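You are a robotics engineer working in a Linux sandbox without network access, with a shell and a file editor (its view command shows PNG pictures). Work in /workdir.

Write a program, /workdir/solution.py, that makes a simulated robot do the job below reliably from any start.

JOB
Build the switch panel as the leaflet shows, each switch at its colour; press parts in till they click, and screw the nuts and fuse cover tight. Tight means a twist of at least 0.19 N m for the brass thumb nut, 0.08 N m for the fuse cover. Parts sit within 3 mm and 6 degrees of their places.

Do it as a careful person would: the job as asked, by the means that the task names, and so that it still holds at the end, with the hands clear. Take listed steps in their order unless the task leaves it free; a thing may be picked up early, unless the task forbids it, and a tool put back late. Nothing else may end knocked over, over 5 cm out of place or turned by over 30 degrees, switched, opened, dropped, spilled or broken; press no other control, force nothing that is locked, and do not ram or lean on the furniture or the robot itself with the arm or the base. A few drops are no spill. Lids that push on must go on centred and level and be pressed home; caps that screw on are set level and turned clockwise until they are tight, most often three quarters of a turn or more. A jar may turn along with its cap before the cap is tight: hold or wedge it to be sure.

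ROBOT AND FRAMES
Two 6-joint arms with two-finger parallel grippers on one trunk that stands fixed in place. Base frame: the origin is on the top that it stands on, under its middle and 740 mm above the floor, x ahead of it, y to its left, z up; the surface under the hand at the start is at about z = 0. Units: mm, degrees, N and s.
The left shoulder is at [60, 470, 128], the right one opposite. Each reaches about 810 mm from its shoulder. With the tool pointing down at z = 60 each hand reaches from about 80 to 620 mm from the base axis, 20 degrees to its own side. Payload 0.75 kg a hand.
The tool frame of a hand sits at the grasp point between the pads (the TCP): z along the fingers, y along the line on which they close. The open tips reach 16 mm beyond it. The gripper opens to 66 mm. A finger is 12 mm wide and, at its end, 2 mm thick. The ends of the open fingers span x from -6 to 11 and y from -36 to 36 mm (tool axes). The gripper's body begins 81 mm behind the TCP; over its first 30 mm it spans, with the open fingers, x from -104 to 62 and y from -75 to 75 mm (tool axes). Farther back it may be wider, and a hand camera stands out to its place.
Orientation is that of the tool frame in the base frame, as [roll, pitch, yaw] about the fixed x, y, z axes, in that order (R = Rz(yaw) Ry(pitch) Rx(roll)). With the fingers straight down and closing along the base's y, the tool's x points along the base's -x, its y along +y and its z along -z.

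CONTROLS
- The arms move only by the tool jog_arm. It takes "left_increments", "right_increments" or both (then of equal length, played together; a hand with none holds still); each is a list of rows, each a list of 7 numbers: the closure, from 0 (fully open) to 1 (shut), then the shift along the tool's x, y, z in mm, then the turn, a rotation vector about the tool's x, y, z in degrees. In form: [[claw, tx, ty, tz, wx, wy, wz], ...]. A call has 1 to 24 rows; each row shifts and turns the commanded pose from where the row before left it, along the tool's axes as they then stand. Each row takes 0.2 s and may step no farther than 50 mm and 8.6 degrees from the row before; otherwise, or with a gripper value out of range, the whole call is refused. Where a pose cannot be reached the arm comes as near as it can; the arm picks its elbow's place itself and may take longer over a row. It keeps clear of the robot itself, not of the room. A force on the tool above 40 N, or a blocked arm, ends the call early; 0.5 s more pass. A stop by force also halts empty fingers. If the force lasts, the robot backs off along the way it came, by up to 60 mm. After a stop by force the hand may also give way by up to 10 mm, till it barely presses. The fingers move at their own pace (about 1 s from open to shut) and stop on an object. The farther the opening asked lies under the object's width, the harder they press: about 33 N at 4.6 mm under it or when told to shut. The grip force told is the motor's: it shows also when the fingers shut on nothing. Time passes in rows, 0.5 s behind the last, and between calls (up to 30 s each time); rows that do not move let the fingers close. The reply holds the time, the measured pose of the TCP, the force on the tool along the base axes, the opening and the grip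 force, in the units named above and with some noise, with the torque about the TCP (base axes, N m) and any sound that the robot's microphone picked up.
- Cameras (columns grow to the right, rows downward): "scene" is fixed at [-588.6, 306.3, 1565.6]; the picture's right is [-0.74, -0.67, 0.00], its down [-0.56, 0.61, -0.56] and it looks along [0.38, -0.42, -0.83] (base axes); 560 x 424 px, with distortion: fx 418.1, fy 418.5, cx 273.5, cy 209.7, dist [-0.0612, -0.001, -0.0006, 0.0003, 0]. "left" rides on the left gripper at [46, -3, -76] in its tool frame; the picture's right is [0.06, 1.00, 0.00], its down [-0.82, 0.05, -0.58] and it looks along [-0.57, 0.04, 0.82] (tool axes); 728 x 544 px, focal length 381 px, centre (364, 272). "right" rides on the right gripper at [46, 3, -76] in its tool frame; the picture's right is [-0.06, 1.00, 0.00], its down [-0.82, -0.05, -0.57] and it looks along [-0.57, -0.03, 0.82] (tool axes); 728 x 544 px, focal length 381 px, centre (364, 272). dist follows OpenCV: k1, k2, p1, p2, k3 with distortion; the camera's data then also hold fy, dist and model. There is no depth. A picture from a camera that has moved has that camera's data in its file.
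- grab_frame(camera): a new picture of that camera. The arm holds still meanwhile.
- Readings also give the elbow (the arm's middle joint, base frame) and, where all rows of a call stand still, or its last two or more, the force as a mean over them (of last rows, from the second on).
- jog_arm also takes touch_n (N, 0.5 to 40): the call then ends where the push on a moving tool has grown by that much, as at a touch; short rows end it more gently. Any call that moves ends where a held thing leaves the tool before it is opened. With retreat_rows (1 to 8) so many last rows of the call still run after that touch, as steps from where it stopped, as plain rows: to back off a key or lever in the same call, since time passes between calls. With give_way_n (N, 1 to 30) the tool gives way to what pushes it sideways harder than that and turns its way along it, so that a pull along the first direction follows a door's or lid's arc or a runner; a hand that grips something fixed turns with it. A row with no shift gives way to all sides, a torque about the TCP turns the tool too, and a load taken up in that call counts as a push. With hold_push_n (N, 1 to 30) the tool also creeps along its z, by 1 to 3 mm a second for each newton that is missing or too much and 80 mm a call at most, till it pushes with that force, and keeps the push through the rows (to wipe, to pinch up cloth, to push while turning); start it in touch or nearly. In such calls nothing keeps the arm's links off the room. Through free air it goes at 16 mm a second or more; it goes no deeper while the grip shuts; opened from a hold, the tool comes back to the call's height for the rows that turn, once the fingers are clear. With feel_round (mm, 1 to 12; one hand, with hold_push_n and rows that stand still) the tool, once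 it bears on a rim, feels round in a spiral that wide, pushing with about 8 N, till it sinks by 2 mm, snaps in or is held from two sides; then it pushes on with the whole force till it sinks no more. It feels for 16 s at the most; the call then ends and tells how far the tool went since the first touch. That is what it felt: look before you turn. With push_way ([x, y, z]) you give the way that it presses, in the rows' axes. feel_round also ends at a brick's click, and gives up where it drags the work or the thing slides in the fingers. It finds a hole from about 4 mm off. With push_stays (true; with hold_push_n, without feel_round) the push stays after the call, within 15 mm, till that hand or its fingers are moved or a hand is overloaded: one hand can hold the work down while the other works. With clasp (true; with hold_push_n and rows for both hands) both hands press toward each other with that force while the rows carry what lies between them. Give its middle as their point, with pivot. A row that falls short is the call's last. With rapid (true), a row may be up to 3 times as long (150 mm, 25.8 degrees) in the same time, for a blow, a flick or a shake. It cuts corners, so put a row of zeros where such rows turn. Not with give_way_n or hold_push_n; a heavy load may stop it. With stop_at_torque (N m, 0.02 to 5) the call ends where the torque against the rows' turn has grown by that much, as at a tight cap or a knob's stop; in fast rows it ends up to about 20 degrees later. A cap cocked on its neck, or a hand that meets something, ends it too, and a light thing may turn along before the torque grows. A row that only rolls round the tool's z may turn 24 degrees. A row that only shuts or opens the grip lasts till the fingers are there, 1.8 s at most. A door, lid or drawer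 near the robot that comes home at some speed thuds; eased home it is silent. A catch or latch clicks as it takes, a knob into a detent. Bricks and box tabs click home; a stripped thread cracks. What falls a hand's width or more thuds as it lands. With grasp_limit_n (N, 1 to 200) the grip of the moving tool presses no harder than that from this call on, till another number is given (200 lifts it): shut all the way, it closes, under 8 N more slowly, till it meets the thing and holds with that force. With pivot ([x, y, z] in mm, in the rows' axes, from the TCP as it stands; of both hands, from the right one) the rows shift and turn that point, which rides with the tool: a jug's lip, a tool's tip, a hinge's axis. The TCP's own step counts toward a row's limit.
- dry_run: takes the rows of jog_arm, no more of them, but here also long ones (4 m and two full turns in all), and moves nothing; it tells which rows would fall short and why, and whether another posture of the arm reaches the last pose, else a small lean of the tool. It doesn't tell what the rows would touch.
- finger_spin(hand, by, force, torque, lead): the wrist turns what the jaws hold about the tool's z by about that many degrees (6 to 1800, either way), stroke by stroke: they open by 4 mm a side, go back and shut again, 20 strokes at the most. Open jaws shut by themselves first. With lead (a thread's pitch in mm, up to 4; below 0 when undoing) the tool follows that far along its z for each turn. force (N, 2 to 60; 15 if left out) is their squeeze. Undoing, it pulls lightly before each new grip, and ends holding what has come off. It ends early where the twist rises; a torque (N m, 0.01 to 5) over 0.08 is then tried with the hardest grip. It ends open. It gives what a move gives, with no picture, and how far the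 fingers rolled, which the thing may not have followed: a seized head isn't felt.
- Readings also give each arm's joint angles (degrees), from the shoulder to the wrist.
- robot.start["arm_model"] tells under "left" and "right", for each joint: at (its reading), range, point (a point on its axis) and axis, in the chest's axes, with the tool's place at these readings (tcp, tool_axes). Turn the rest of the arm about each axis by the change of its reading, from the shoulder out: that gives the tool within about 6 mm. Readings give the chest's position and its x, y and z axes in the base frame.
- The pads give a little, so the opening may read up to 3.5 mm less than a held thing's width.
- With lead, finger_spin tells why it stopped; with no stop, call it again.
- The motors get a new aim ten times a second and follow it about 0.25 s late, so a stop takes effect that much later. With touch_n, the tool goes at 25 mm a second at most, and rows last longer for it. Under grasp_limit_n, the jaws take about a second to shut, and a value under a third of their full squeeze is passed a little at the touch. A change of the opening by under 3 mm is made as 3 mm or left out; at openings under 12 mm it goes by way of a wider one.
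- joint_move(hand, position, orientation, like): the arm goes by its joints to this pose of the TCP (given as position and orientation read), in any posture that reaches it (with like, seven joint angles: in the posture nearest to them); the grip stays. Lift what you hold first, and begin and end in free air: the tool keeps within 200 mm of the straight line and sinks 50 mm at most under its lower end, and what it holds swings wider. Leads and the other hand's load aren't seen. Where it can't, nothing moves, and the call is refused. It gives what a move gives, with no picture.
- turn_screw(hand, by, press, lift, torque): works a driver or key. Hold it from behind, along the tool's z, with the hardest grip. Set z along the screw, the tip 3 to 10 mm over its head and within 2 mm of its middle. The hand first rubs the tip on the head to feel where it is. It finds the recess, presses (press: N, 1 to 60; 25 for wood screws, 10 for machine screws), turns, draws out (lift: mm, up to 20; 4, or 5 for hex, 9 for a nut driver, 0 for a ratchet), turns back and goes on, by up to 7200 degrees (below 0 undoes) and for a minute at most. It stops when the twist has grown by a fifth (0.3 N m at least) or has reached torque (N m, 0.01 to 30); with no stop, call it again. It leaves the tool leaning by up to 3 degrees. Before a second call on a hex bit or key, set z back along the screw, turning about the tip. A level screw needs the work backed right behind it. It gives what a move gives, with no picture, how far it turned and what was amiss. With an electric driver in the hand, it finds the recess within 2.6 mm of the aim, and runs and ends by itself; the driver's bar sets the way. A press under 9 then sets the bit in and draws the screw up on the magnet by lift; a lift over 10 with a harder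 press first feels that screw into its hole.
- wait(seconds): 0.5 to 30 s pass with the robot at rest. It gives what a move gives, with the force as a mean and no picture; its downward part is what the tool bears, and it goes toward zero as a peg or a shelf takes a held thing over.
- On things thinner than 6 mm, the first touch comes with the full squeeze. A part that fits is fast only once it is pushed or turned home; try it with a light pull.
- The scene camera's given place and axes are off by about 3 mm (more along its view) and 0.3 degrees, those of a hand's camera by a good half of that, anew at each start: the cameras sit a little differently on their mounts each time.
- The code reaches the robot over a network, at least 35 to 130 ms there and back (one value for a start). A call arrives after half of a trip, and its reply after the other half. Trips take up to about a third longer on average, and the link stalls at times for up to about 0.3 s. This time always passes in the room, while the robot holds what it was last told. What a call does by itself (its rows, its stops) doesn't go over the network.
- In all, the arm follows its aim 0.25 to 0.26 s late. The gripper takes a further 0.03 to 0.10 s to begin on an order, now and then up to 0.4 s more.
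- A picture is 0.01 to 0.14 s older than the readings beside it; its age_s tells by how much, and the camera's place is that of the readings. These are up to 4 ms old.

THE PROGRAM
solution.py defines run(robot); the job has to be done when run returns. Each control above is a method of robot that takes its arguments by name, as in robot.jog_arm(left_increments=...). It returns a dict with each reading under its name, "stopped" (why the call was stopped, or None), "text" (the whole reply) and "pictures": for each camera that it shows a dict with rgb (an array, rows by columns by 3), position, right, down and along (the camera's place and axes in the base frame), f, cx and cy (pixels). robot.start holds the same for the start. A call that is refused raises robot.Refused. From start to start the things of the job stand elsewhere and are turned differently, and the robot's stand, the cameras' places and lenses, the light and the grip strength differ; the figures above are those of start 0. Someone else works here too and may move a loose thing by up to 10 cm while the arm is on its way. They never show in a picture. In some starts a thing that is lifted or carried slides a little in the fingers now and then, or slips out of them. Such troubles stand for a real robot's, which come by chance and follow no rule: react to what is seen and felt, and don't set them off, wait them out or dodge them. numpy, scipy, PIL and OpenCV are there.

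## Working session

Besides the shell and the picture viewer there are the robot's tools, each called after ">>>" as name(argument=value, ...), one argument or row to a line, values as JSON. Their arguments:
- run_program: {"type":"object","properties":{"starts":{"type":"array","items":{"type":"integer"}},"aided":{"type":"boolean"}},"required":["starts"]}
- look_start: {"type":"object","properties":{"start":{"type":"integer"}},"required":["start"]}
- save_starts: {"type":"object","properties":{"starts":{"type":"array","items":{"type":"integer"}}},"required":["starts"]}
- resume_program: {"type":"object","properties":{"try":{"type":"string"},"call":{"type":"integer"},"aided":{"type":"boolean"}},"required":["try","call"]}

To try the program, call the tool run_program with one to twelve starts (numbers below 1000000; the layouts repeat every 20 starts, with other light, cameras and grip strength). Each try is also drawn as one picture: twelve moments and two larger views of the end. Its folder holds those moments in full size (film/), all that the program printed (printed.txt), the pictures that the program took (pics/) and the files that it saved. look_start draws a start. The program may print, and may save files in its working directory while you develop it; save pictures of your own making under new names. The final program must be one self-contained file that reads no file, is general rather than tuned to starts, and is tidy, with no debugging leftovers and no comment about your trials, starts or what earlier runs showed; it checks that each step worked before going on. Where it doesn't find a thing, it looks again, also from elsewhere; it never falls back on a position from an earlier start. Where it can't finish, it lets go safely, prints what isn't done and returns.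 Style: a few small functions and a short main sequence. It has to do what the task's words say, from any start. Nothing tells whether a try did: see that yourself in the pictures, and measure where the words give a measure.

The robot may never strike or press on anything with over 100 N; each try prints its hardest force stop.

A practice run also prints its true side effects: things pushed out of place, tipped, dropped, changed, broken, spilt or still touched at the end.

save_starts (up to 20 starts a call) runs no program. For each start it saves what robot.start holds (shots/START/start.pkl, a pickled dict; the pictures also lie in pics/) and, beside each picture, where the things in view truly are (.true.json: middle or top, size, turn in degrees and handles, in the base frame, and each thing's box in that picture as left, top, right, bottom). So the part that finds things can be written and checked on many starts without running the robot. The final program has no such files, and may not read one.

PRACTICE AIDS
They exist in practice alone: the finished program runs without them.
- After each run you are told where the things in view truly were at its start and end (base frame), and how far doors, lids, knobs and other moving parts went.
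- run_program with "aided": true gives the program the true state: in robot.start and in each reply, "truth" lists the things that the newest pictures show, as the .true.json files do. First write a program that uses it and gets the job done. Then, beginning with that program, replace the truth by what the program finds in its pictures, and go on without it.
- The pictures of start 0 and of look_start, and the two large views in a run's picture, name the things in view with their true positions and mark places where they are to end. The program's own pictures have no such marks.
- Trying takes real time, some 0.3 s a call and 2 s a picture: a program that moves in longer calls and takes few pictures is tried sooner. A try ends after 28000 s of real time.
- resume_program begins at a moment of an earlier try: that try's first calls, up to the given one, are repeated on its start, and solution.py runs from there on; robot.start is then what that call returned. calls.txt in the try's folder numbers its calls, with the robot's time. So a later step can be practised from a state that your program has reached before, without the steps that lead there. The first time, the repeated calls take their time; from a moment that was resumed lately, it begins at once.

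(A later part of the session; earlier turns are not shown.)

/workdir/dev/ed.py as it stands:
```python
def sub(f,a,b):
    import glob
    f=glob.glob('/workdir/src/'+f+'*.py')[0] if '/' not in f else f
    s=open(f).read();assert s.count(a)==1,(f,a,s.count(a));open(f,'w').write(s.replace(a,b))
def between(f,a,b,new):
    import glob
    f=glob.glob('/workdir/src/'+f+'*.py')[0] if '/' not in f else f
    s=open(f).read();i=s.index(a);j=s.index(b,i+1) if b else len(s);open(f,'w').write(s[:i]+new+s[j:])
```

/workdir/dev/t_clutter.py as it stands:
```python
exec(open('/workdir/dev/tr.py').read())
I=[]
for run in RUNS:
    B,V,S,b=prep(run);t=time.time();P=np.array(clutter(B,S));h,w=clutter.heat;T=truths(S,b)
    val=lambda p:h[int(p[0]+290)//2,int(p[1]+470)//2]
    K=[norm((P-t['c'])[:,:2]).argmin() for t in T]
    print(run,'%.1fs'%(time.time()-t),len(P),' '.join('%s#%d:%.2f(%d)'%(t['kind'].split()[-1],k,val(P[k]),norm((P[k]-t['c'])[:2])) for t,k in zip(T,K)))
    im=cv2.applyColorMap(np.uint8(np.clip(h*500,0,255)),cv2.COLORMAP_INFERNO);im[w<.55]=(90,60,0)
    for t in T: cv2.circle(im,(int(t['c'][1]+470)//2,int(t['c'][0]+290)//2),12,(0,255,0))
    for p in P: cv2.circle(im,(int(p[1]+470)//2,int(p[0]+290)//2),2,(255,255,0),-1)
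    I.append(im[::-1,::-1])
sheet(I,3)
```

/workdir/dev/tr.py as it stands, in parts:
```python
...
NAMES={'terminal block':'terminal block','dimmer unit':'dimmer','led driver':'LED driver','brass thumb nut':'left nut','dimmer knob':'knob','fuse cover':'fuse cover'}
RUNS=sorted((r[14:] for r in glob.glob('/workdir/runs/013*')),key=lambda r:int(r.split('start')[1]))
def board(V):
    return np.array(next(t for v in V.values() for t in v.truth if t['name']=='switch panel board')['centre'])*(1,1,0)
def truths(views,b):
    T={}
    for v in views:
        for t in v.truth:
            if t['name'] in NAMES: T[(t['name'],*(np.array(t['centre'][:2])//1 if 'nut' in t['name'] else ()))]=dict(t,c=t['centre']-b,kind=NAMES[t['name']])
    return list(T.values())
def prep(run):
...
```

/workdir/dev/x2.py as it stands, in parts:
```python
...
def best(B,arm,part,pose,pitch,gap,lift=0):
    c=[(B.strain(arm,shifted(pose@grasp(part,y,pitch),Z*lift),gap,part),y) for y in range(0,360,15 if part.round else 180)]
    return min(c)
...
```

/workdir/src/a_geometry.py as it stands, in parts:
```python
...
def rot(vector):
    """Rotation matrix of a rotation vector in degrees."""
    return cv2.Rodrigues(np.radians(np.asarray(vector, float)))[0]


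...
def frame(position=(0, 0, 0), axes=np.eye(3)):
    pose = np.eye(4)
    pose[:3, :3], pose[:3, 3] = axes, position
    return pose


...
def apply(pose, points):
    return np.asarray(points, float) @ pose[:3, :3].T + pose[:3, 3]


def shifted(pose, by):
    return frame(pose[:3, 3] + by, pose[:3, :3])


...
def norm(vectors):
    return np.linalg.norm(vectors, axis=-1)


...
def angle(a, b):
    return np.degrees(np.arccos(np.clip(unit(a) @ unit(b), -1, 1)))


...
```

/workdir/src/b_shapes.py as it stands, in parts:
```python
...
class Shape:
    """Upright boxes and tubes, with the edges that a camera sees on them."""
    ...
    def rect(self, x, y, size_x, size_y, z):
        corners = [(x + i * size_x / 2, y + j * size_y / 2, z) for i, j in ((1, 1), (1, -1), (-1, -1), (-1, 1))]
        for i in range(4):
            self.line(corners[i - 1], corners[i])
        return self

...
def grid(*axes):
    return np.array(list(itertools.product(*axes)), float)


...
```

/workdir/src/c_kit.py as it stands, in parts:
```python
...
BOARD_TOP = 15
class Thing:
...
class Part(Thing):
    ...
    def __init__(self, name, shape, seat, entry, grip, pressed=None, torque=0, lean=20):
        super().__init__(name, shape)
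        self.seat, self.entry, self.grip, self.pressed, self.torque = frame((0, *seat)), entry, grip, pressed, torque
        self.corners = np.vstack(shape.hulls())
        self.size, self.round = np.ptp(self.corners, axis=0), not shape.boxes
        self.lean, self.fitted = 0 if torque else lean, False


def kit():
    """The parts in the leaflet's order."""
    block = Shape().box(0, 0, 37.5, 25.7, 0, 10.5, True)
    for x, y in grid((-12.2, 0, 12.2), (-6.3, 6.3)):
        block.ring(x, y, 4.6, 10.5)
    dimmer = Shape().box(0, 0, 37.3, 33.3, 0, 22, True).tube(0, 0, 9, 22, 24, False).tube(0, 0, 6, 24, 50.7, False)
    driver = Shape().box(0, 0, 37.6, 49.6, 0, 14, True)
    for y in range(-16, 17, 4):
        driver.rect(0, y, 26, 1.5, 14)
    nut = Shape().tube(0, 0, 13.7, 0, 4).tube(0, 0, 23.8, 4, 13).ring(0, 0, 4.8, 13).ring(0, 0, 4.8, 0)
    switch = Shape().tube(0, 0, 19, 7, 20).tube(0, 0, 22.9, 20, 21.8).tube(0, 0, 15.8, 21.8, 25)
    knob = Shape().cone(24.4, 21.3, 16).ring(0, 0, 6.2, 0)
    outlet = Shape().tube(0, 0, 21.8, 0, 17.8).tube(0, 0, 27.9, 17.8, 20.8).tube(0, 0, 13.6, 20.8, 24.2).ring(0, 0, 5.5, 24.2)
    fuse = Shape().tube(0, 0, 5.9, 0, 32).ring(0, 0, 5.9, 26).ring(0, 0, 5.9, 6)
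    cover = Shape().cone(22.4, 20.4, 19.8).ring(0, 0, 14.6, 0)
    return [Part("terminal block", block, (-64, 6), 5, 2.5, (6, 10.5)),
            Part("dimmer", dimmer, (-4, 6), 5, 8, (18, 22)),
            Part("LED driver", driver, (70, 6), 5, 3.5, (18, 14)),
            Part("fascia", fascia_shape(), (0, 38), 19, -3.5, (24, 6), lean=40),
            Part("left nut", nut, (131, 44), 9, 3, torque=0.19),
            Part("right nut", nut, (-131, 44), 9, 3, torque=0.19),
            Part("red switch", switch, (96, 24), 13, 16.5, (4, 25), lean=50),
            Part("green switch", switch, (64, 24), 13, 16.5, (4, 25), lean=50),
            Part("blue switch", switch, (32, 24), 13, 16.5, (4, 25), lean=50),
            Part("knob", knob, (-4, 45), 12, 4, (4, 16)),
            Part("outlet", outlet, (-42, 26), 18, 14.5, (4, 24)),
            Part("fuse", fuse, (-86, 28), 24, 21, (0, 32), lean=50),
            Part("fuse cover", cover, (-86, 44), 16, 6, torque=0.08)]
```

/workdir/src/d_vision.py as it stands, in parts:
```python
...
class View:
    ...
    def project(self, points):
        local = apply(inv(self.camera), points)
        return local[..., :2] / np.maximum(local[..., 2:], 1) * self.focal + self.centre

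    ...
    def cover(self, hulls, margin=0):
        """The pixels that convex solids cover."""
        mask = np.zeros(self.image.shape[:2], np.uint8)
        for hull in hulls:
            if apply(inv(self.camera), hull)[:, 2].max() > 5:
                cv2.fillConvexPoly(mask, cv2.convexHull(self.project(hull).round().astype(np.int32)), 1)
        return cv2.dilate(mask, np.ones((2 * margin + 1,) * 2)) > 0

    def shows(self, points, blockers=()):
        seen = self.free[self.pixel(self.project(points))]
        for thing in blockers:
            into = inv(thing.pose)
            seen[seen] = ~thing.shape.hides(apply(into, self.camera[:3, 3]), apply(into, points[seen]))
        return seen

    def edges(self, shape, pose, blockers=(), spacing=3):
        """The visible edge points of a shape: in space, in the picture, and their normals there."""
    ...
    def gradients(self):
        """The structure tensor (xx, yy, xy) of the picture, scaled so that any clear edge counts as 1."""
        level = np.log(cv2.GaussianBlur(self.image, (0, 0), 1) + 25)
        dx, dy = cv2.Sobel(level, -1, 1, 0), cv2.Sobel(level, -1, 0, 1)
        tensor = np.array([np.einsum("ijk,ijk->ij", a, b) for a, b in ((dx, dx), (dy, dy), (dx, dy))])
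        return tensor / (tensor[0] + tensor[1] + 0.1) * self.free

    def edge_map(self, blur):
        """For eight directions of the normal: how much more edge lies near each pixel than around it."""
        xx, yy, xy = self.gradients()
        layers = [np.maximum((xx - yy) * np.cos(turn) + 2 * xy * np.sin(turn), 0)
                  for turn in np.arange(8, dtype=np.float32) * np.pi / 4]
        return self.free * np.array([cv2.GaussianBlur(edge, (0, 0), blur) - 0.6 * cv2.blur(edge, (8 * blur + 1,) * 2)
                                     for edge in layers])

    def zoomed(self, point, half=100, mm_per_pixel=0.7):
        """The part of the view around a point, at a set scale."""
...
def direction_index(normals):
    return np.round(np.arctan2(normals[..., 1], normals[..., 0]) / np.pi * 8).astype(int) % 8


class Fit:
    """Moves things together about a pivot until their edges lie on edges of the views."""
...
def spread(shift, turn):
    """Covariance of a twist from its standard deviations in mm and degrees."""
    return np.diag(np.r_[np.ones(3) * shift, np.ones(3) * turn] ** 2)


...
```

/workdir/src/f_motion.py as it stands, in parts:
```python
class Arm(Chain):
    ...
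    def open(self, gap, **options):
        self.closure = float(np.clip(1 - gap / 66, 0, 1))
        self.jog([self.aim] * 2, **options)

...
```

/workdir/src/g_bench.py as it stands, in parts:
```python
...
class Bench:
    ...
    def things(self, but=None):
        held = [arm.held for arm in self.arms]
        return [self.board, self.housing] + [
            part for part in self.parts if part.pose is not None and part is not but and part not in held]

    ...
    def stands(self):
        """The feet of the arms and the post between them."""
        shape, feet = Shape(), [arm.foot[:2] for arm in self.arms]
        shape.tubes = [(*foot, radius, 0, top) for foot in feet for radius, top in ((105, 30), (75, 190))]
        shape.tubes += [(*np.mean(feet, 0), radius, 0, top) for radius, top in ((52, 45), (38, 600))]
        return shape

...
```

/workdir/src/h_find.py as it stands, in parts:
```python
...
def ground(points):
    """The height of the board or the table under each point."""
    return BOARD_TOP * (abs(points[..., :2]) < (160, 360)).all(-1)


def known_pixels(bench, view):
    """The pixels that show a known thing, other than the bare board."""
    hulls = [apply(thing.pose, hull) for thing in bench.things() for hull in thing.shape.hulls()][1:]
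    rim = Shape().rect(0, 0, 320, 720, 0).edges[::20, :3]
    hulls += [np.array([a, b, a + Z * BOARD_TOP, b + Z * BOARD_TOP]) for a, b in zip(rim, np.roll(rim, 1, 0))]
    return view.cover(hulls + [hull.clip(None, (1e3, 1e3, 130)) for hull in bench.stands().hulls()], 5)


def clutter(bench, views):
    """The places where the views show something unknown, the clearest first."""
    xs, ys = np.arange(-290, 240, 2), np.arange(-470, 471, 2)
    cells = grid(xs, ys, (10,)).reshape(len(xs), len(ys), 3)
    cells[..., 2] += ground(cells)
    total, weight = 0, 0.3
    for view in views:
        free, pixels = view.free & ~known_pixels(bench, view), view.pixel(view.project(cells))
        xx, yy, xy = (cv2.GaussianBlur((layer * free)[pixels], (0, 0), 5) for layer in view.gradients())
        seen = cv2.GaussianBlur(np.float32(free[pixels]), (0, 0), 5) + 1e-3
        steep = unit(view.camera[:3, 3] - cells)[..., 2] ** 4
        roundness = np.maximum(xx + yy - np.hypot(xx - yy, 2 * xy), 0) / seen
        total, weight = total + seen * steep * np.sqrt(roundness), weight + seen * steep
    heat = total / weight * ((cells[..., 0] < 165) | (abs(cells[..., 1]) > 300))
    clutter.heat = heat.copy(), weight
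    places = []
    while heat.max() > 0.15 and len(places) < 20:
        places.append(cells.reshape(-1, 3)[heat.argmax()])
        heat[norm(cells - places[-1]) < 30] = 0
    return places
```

View /workdir/pics/m.png

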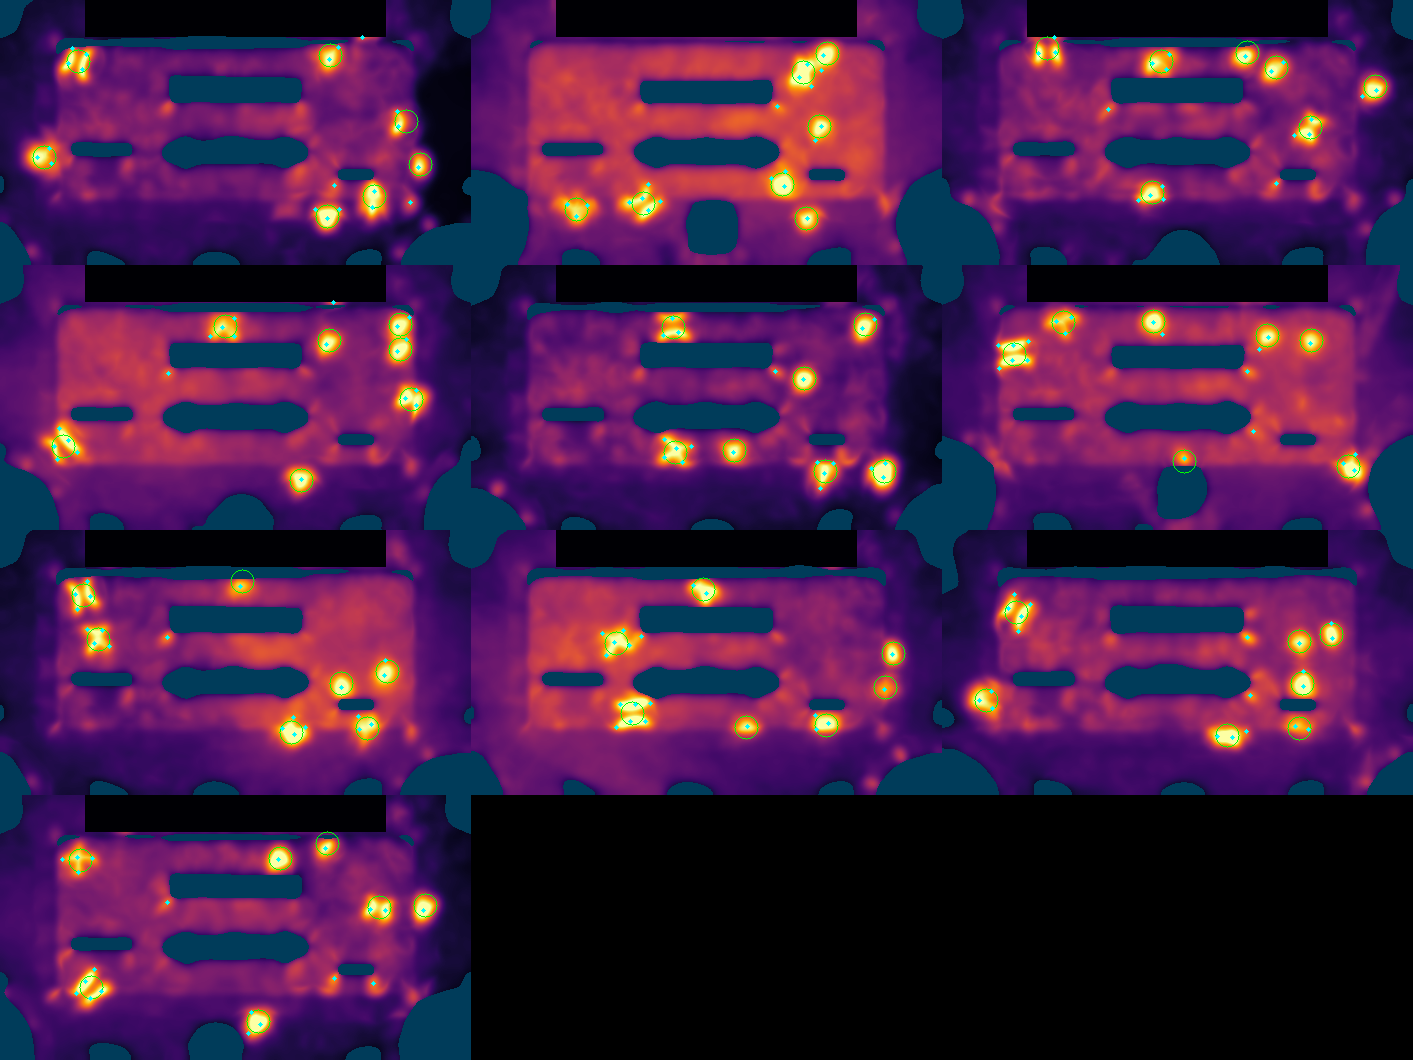

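```bash
cd /workdir && python - <<'EOF'
exec(open('dev/ed.py').read())
sub('h','''        xx, yy, xy = (cv2.GaussianBlur((layer * free)[pixels], (0, 0), 5) for layer in view.gradients())
''','''        tensor = view.gradients()
        xx, yy, xy = (cv2.GaussianBlur(layer[pixels], (0, 0), 5) for layer in tensor * (tensor[0] + tensor[1]) * free)
''')
open('src/h_find.py','a').write('''

def resting_axes(part, place):
    """The ways a part may rest there, in groups: upright, on its head, on its side, leaning over the board's edge."""
    def spun(axes, span):
        return [rot(Z * yaw) @ axes for yaw in range(0, span, 15)]

    upright = spun(np.eye(3), 1 if part.round else 180)
    groups = [upright, [rot(X * 180) @ axes for axes in upright], spun(rot(X * 90), 360)]
    if not part.round:
        groups.append(spun(rot(Y * 90), 360))
    tilts = [tilt for tilt in range(20, 341, 10) if abs(tilt - 180) > 15] if part.round else (15, 29, 43)
    for outward, edge in ((X, 160), (-X, 160), (Y, 360), (-Y, 360)):
        if abs(place @ outward - edge - 10) < 35:
            groups.append([rot(np.cross(Z, outward) * tilt) @ axes for tilt in tilts for axes in upright])
    return groups


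class Spot:
    """A place where something lies, seen in the views that show it best."""

    def __init__(self, bench, views, place):
        self.place, self.blockers = place, bench.things()
        around = place + grid((-15, 0, 15), (-15, 0, 15), (4,))
        worth = [view.shows(around, self.blockers).mean() ** 2 / norm(view.camera[:3, 3] - place) for view in views]
        self.views = [views[i] for i in np.argsort(worth)[::-1][:4] if worth[i] > 0.3 * max(worth)]
        self.zooms = [view.zoomed(place) for view in self.views]
        for zoom in self.zooms:
            zoom.free &= ~known_pixels(bench, zoom, 2, False)
        self.windows = [np.lib.stride_tricks.sliding_window_view(zoom.edge_map(2), (81, 81), (1, 2))[..., ::2, ::2]
                        for zoom in self.zooms]
        self.zooms = [view.zoomed(place) for view in self.views]

    def slide(self, part, axes, floors):
        """Where the part, turned like this, best matches the edges of the views: (score, pose)."""
        pose = frame(self.place - axes @ part.middle, axes)
        lowest = apply(pose, part.corners)[:, 2].min()
        shifts, score = SHIFTS - Z * lowest, 0
        for zoom, windows in zip(self.zooms, self.windows):
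            zoom.free[:] = True
            _, uv, normals = zoom.edges(part.shape, pose, spacing=4)
            column, row = (uv - 39.5).astype(int).clip(0, windows.shape[1] - 1).T
            scores = windows[direction_index(normals), row, column].sum(0)
            moves = (zoom.project(self.place + shifts) - zoom.project(self.place)) / 2 + 20
            score = score + cv2.remap(scores, np.float32(moves[None]), None, cv2.INTER_LINEAR)[0]
        return score.max(), shifted(pose, shifts[score.argmax()])

    def match(self, part):
        """The pose in which the part best explains what is seen here: (evidence, pose)."""
        found = []
        for group in resting_axes(part, self.place):
            for _, pose in sorted((self.slide(part, axes, 0) for axes in group), key=first)[-3:]:
                level = abs(pose[2, 2]) > 0.999
                freedom = spread((3, 3, 0.2), (0.2, 0.2, 8)) if level else spread((3, 3, 1.5), 6)
                fit = Fit(self.views, [Thing(part.name, part.shape, pose)], apply(pose, part.middle), freedom,
                          self.blockers, (3, 2, 1.2, 1))
                found.append((fit.evidence, fit.motion @ pose, fit.quality))
        return sorted(found, key=first)[::-1]


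SHIFTS = grid(np.arange(-24, 25, 1.5), np.arange(-24, 25, 1.5), (0, BOARD_TOP))
''')
between('h','def known_pixels','def clutter','''def known_pixels(bench, view, margin=5, with_rim=True):
    """The pixels that show a known thing, other than the bare board."""
    hulls = [apply(thing.pose, hull) for thing in bench.things() for hull in thing.shape.hulls()][1:]
    if with_rim:
        rim = Shape().rect(0, 0, 320, 720, 0).edges[::10, :3]
        hulls += [np.array([a, b, a + Z * BOARD_TOP, b + Z * BOARD_TOP]) for a, b in zip(rim, np.roll(rim, 1, 0))]
        hulls += [hull.clip(None, (1e3, 1e3, 130)) for hull in bench.stands().hulls()]
    return view.cover(hulls, margin)


''')
sub('h','heat[norm(cells - places[-1]) < 30] = 0','heat[norm(cells - places[-1]) < 32] = 0')
sub('h','heat.max() > 0.15 and len(places) < 20','heat.max() > 0.2 and len(places) < 16')
sub('c','''        self.lean, self.fitted''','''        self.middle = Z * min(self.corners[:, 2].max() / 2, 16)
        self.lean, self.fitted''')
sub('c','(-86, 28), 24','(-86, 27), 24')
EOF
python dev/t_clutter.py; cat > dev/t_match.py <<'EOF'
exec(open('/workdir/dev/tr.py').read())
for run in RUNS:
    B,V,S,b=prep(run);T=truths(S,b);K={p.name:p for p in B.parts};t0=time.time();print(run)
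    P=np.array(clutter(B,S))
    for t in T:
        pl=P[norm((P-t['c'])[:,:2]).argmin()];sp=Spot(B,S if len(sys.argv)<2 else list(V.values()),pl)
        R={n:sp.match(K[n]) for n in NAMES.values()};p=K[t['kind']];e,pose,q=R[p.name][0]
        c=apply(pose,Z*p.size[2]/2);alt=max([r[0] for r in R[p.name] if angle(r[1][:3,2],pose[:3,2])>25],default=0)
        o=max((n for n in R if n!=p.name),key=lambda n:R[n][0][0])
        print('  %-7s v%d e%4.0f q%.2f err%4.1f tilt %3.0f/%3d alt%4.0f | %s %.0f q%.2f'%(p.name.split()[-1],len(sp.views),e,q,norm((c-t['c'])[:2]),angle(pose[:3,2],Z),t['tilt'],alt,o.split()[-1],R[o][0][0],R[o][0][2]),'<<<'*bool(max(alt,R[o][0][0])>.75*e or abs(angle(pose[:3,2],Z)-t['tilt'])>6))
    print('  %.1fs'%(time.time()-t0))
EOF
python dev/t_match.py
```

```text
013_start6 0.6s 16 driver#2:0.50(19) dimmer#9:0.43(12) block#3:0.50(18) nut#1:0.50(7) nut#0:0.60(4) knob#7:0.46(4) cover#5:0.47(10)
013_start21 0.5s 16 driver#7:0.45(10) dimmer#9:0.38(13) block#0:0.59(10) nut#2:0.55(7) nut#1:0.56(3) knob#4:0.47(2) cover#6:0.46(3)
013_start22 0.5s 16 driver#4:0.49(18) dimmer#7:0.47(15) block#3:0.50(14) nut#0:0.52(6) nut#1:0.52(6) knob#6:0.47(8) cover#2:0.51(8)
013_start23 0.5s 16 driver#1:0.54(15) dimmer#8:0.43(5) block#0:0.54(12) nut#3:0.52(5) nut#2:0.53(5) knob#4:0.50(1) cover#6:0.47(6)
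013_start24 0.5s 16 driver#4:0.47(16) dimmer#6:0.46(7) block#0:0.62(12) nut#1:0.54(5) nut#2:0.52(1) knob#5:0.47(2) cover#3:0.47(4)
013_start28 0.5s 16 driver#0:0.59(13) dimmer#7:0.42(4) block#1:0.57(12) nut#3:0.55(0) nut#8:0.38(4) knob#5:0.45(2) cover#4:0.45(4)
013_start30 0.6s 16 driver#2:0.49(15) dimmer#5:0.45(4) block#0:0.59(9) nut#8:0.40(8) knob#3:0.47(5) cover#1:0.49(10) nut#7:0.43(6)
013_start32 0.6s 16 driver#0:0.61(16) dimmer#5:0.47(2) block#2:0.54(10) nut#3:0.51(2) nut#6:0.45(1) knob#4:0.47(3) cover#11:0.35(6)
013_start34 0.6s 16 driver#2:0.53(13) dimmer#6:0.45(13) block#0:0.60(11) nut#1:0.57(5) nut#3:0.53(7) knob#7:0.45(2) cover#8:0.36(5)
013_start37 0.6s 16 driver#0:0.58(16) dimmer#9:0.42(9) block#5:0.49(15) nut#7:0.46(8) nut#1:0.56(4) knob#3:0.51(11) cover#2:0.54(6)
013_start6
  driver  v2 e 304 q0.88 err 0.3 tilt   0/  0 alt 135 | block 64 q0.70 
  dimmer  v4 e 144 q0.59 err 0.1 tilt  35/ 33 alt -47 | nut -13 q0.28 
  block   v4 e  85 q0.65 err 0.6 tilt 180/  0 alt  79 | dimmer 22 q0.45 <<<
  nut     v4 e  54 q0.65 err 0.3 tilt  48/ 47 alt  23 | knob 32 q0.56 
  nut     v4 e 133 q0.76 err 0.2 tilt 180/180 alt  46 | knob 41 q0.54 
  knob    v4 e  66 q0.70 err 0.5 tilt   0/  0 alt  23 | cover 14 q0.43 
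  cover   v4 e  71 q0.69 err 0.3 tilt   0/  0 alt  25 | knob 48 q0.57 
  18.8s
013_start21
  driver  v4 e 626 q0.83 err 0.1 tilt  26/ 26 alt  38 | block 103 q0.54 
  dimmer  v3 e  80 q0.55 err 0.4 tilt  27/ 28 alt -16 | cover 1 q0.35 
  block   v4 e 238 q0.75 err 0.5 tilt   0/  0 alt 165 | dimmer 71 q0.58 
  nut     v4 e  98 q0.78 err 0.3 tilt   0/  0 alt  14 | knob 46 q0.59 
  nut     v4 e 127 q0.79 err 0.1 tilt   0/  0 alt  14 | knob 45 q0.55 
  knob    v3 e  82 q0.78 err 0.2 tilt 178/180 alt   5 | nut 61 q0.70 
  cover   v4 e  84 q0.73 err 0.0 tilt   0/  0 alt  15 | knob 19 q0.44 
  18.4s
013_start22
  driver  v4 e 582 q0.86 err 0.2 tilt   0/  0 alt 214 | block 78 q0.58 
  dimmer  v4 e 190 q0.76 err 0.1 tilt   0/  0 alt  59 | block 51 q0.55 
  block   v4 e 154 q0.67 err 0.3 tilt   0/  0 alt 139 | dimmer 22 q0.42 <<<
  nut     v4 e  92 q0.76 err 0.4 tilt   3/  0 alt  63 | knob 64 q0.70 
  nut     v4 e 100 q0.85 err 0.2 tilt   0/  0 alt  19 | knob 43 q0.60 
  knob    v4 e 104 q0.77 err 0.3 tilt   0/  0 alt  10 | cover 35 q0.54 
  cover   v3 e  58 q0.83 err 0.6 tilt  91/ 90 alt  33 | knob 22 q0.51 
  18.2s
013_start23
  driver  v4 e 496 q0.89 err 0.1 tilt   0/  0 alt 177 | dimmer 72 q0.59 
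  dimmer  v4 e 226 q0.78 err 0.1 tilt   0/  0 alt  68 | block 19 q0.42 
  block   v4 e 225 q0.77 err 0.3 tilt   1/  0 alt 176 | dimmer 71 q0.61 <<<
  nut     v2 e  54 q0.82 err 0.6 tilt   0/  0 alt  14 | knob 38 q0.75 
  nut     v2 e  56 q0.84 err 0.6 tilt   0/  0 alt  18 | knob 32 q0.72 
  knob    v4 e 131 q0.81 err 0.5 tilt 178/180 alt   9 | nut 101 q0.73 <<<
  cover   v4 e  97 q0.73 err 0.4 tilt   0/  0 alt  -2 | knob 35 q0.49 
  16.2s
013_start24
  driver  v3 e 254 q0.68 err 0.1 tilt   0/  0 alt 138 | block 44 q0.60 
  dimmer  v4 e 195 q0.69 err 0.3 tilt   0/  0 alt  41 | block 40 q0.50 
  block   v3 e 103 q0.68 err 0.2 tilt  31/ 29 alt  26 | cover 10 q0.42 
  nut     v2 e  42 q0.75 err 0.8 tilt   0/  0 alt  18 | knob 30 q0.67 
  nut     v4 e 117 q0.74 err 0.1 tilt   0/  0 alt  -1 | knob 47 q0.53 
  knob    v4 e  89 q0.68 err 0.1 tilt   0/  0 alt  -8 | cover 31 q0.51 
  cover   v4 e  80 q0.71 err 0.2 tilt   2/  0 alt  31 | knob 70 q0.65 <<<
  17.3s
013_start28
  driver  v4 e 557 q0.90 err 0.2 tilt   0/  0 alt 197 | dimmer 113 q0.72 
  dimmer  v4 e 192 q0.77 err 0.1 tilt   0/  0 alt  65 | block 49 q0.56 
  block   v3 e 132 q0.76 err 0.8 tilt  43/ 42 alt  11 | cover 13 q0.44 
  nut     v4 e  92 q0.80 err 0.3 tilt   0/  0 alt  12 | knob 43 q0.58 
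  nut     v3 e  73 q0.76 err 0.1 tilt   2/  0 alt  39 | knob 52 q0.68 
  knob    v4 e  75 q0.71 err 0.3 tilt   0/  0 alt  11 | cover 23 q0.47 
  cover   v4 e  90 q0.72 err 0.4 tilt   0/  0 alt  -3 | knob 39 q0.51 
  17.7s
013_start30
  driver  v3 e 306 q0.80 err 0.2 tilt   0/  0 alt 124 | block 57 q0.59 
  dimmer  v3 e 121 q0.75 err 0.1 tilt   0/  0 alt  34 | block 23 q0.47 
  block   v4 e 234 q0.79 err 0.4 tilt  42/ 40 alt  11 | knob 22 q0.43 
  nut     v4 e 103 q0.88 err 0.2 tilt   0/  0 alt  20 | knob 42 q0.59 
  knob    v4 e  73 q0.69 err 0.2 tilt   0/  0 alt   4 | cover 28 q0.54 
  cover   v4 e  92 q0.74 err 0.2 tilt   0/  0 alt  15 | knob 21 q0.44 
  nut     v4 e  89 q0.75 err 0.1 tilt   0/  0 alt  27 | knob 70 q0.70 <<<
  17.6s
013_start32
  driver  v4 e1027 q0.92 err 0.1 tilt   0/  0 alt 263 | block 151 q0.56 
  dimmer  v4 e 220 q0.76 err 0.1 tilt   0/  0 alt  66 | block 57 q0.54 
  block   v4 e 173 q0.80 err 0.2 tilt   0/  0 alt 128 | cover 21 q0.47 
  nut     v4 e  93 q0.70 err 0.4 tilt   0/  0 alt  60 | knob 78 q0.69 <<<
  nut     v4 e  81 q0.69 err 0.1 tilt   0/  0 alt  53 | knob 46 q0.54 
  knob    v3 e  45 q0.62 err 1.3 tilt  47/ 46 alt  23 | cover 29 q0.56 
  cover   v3 e  85 q0.83 err 0.4 tilt   1/  0 alt  24 | knob 59 q0.66 
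  20.0s
013_start34
  driver  v2 e 327 q0.90 err 0.3 tilt   0/  0 alt 138 | block 62 q0.71 
  dimmer  v4 e 191 q0.68 err 0.7 tilt  24/ 25 alt  -6 | block -1 q0.35 
  block   v4 e 211 q0.75 err 0.2 tilt  45/ 44 alt  37 | driver 24 q0.45 
  nut     v4 e  94 q0.76 err 0.2 tilt   0/  0 alt  15 | knob 40 q0.55 
  nut     v2 e  55 q0.80 err 0.3 tilt   0/  0 alt  30 | knob 34 q0.70 
  knob    v4 e  82 q0.72 err 0.1 tilt   0/  0 alt   9 | cover 24 q0.46 
  cover   v4 e  90 q0.72 err 0.2 tilt   1/  0 alt  12 | knob 63 q0.60 
  16.2s
013_start37
  driver  v4 e 568 q0.90 err 0.0 tilt   0/  0 alt 196 | block 132 q0.62 
  dimmer  v2 e 106 q0.76 err 0.1 tilt   0/  0 alt  22 | block 18 q0.49 
  block   v4 e 150 q0.71 err 0.4 tilt   0/  0 alt 136 | dimmer 40 q0.52 <<<
  nut     v4 e 100 q0.78 err 0.4 tilt   0/  0 alt -13 | knob 33 q0.54 
  nut     v4 e 103 q0.82 err 0.4 tilt   0/  0 alt  26 | knob 47 q0.60 
  knob    v4 e  46 q0.56 err 0.5 tilt  88/ 90 alt   9 | cover -2 q0.34 
  cover   v4 e  97 q0.77 err 0.7 tilt  88/ 89 alt  74 | knob 34 q0.51 <<<
  15.3s
```

```bash
cd /workdir
cat > dev/t_col.py <<'EOF'
exec(open('/workdir/dev/tr.py').read())
R={}
for run in RUNS:
    B,V,S,b=prep(run);T=truths(S,b);K={p.name:p for p in B.parts}
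    for t in T:
        p=K[t['kind']]
        if not p.round: continue
        for W in (S,list(V.values())):
            sp=Spot(B,W,np.r_[t['c'][:2],ground(t['c'])+10]);M={n:sp.match(K[n]) for n in('left nut','knob','fuse cover')};e,pose,q=M[p.name][0]
            px=np.vstack([v.image[v.cover([apply(pose,h) for h in p.shape.hulls()])&v.free] for v in sp.views])+10
            alt=max([r[0] for r in M[p.name] if angle(r[1][:3,2],pose[:3,2])>25],default=0)
            R.setdefault(p.name,[]).append((np.percentile(px[:,1]/px[:,2],75),np.percentile(px[:,1],75),q,alt/e,max(M[n][0][0] for n in M if n!=p.name)/e))
for n,r in R.items():
    r=np.array(r);print(n)
    for k in(0,1): print(r[k::2].min(0),np.median(r[k::2],0),r[k::2].max(0))
EOF
python dev/t_col.py
```

```text
left nut
[  1.89 151.98   0.69   0.02   0.35] [  2.21 230.49   0.78   0.32   0.6 ] [  2.46 263.52   0.88   0.68   0.84]
[  1.71 128.56   0.69  -0.08   0.13] [  2.26 217.84   0.77   0.1    0.34] [  2.59 263.05   0.85   0.58   0.72]
knob
[  1.   148.03   0.57  -0.08  -0.  ] [  1.1  233.83   0.7    0.12   0.34] [  1.21 264.83   0.81   0.52   0.76]
[  1.   189.25   0.49  -0.16   0.09] [  1.09 252.63   0.73  -0.08   0.24] [  1.17 264.72   0.8    0.11   0.76]
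fuse cover
[ 1.02 72.05  0.69 -0.02  0.23] [ 1.06 84.3   0.73  0.25  0.47] [  1.15 120.06   0.82   0.78   0.85]
[ 1.01 66.4   0.66 -0.11 -0.02] [ 1.05 84.01  0.72  0.09  0.25] [  1.14 119.18   0.82   0.75   0.66]
```

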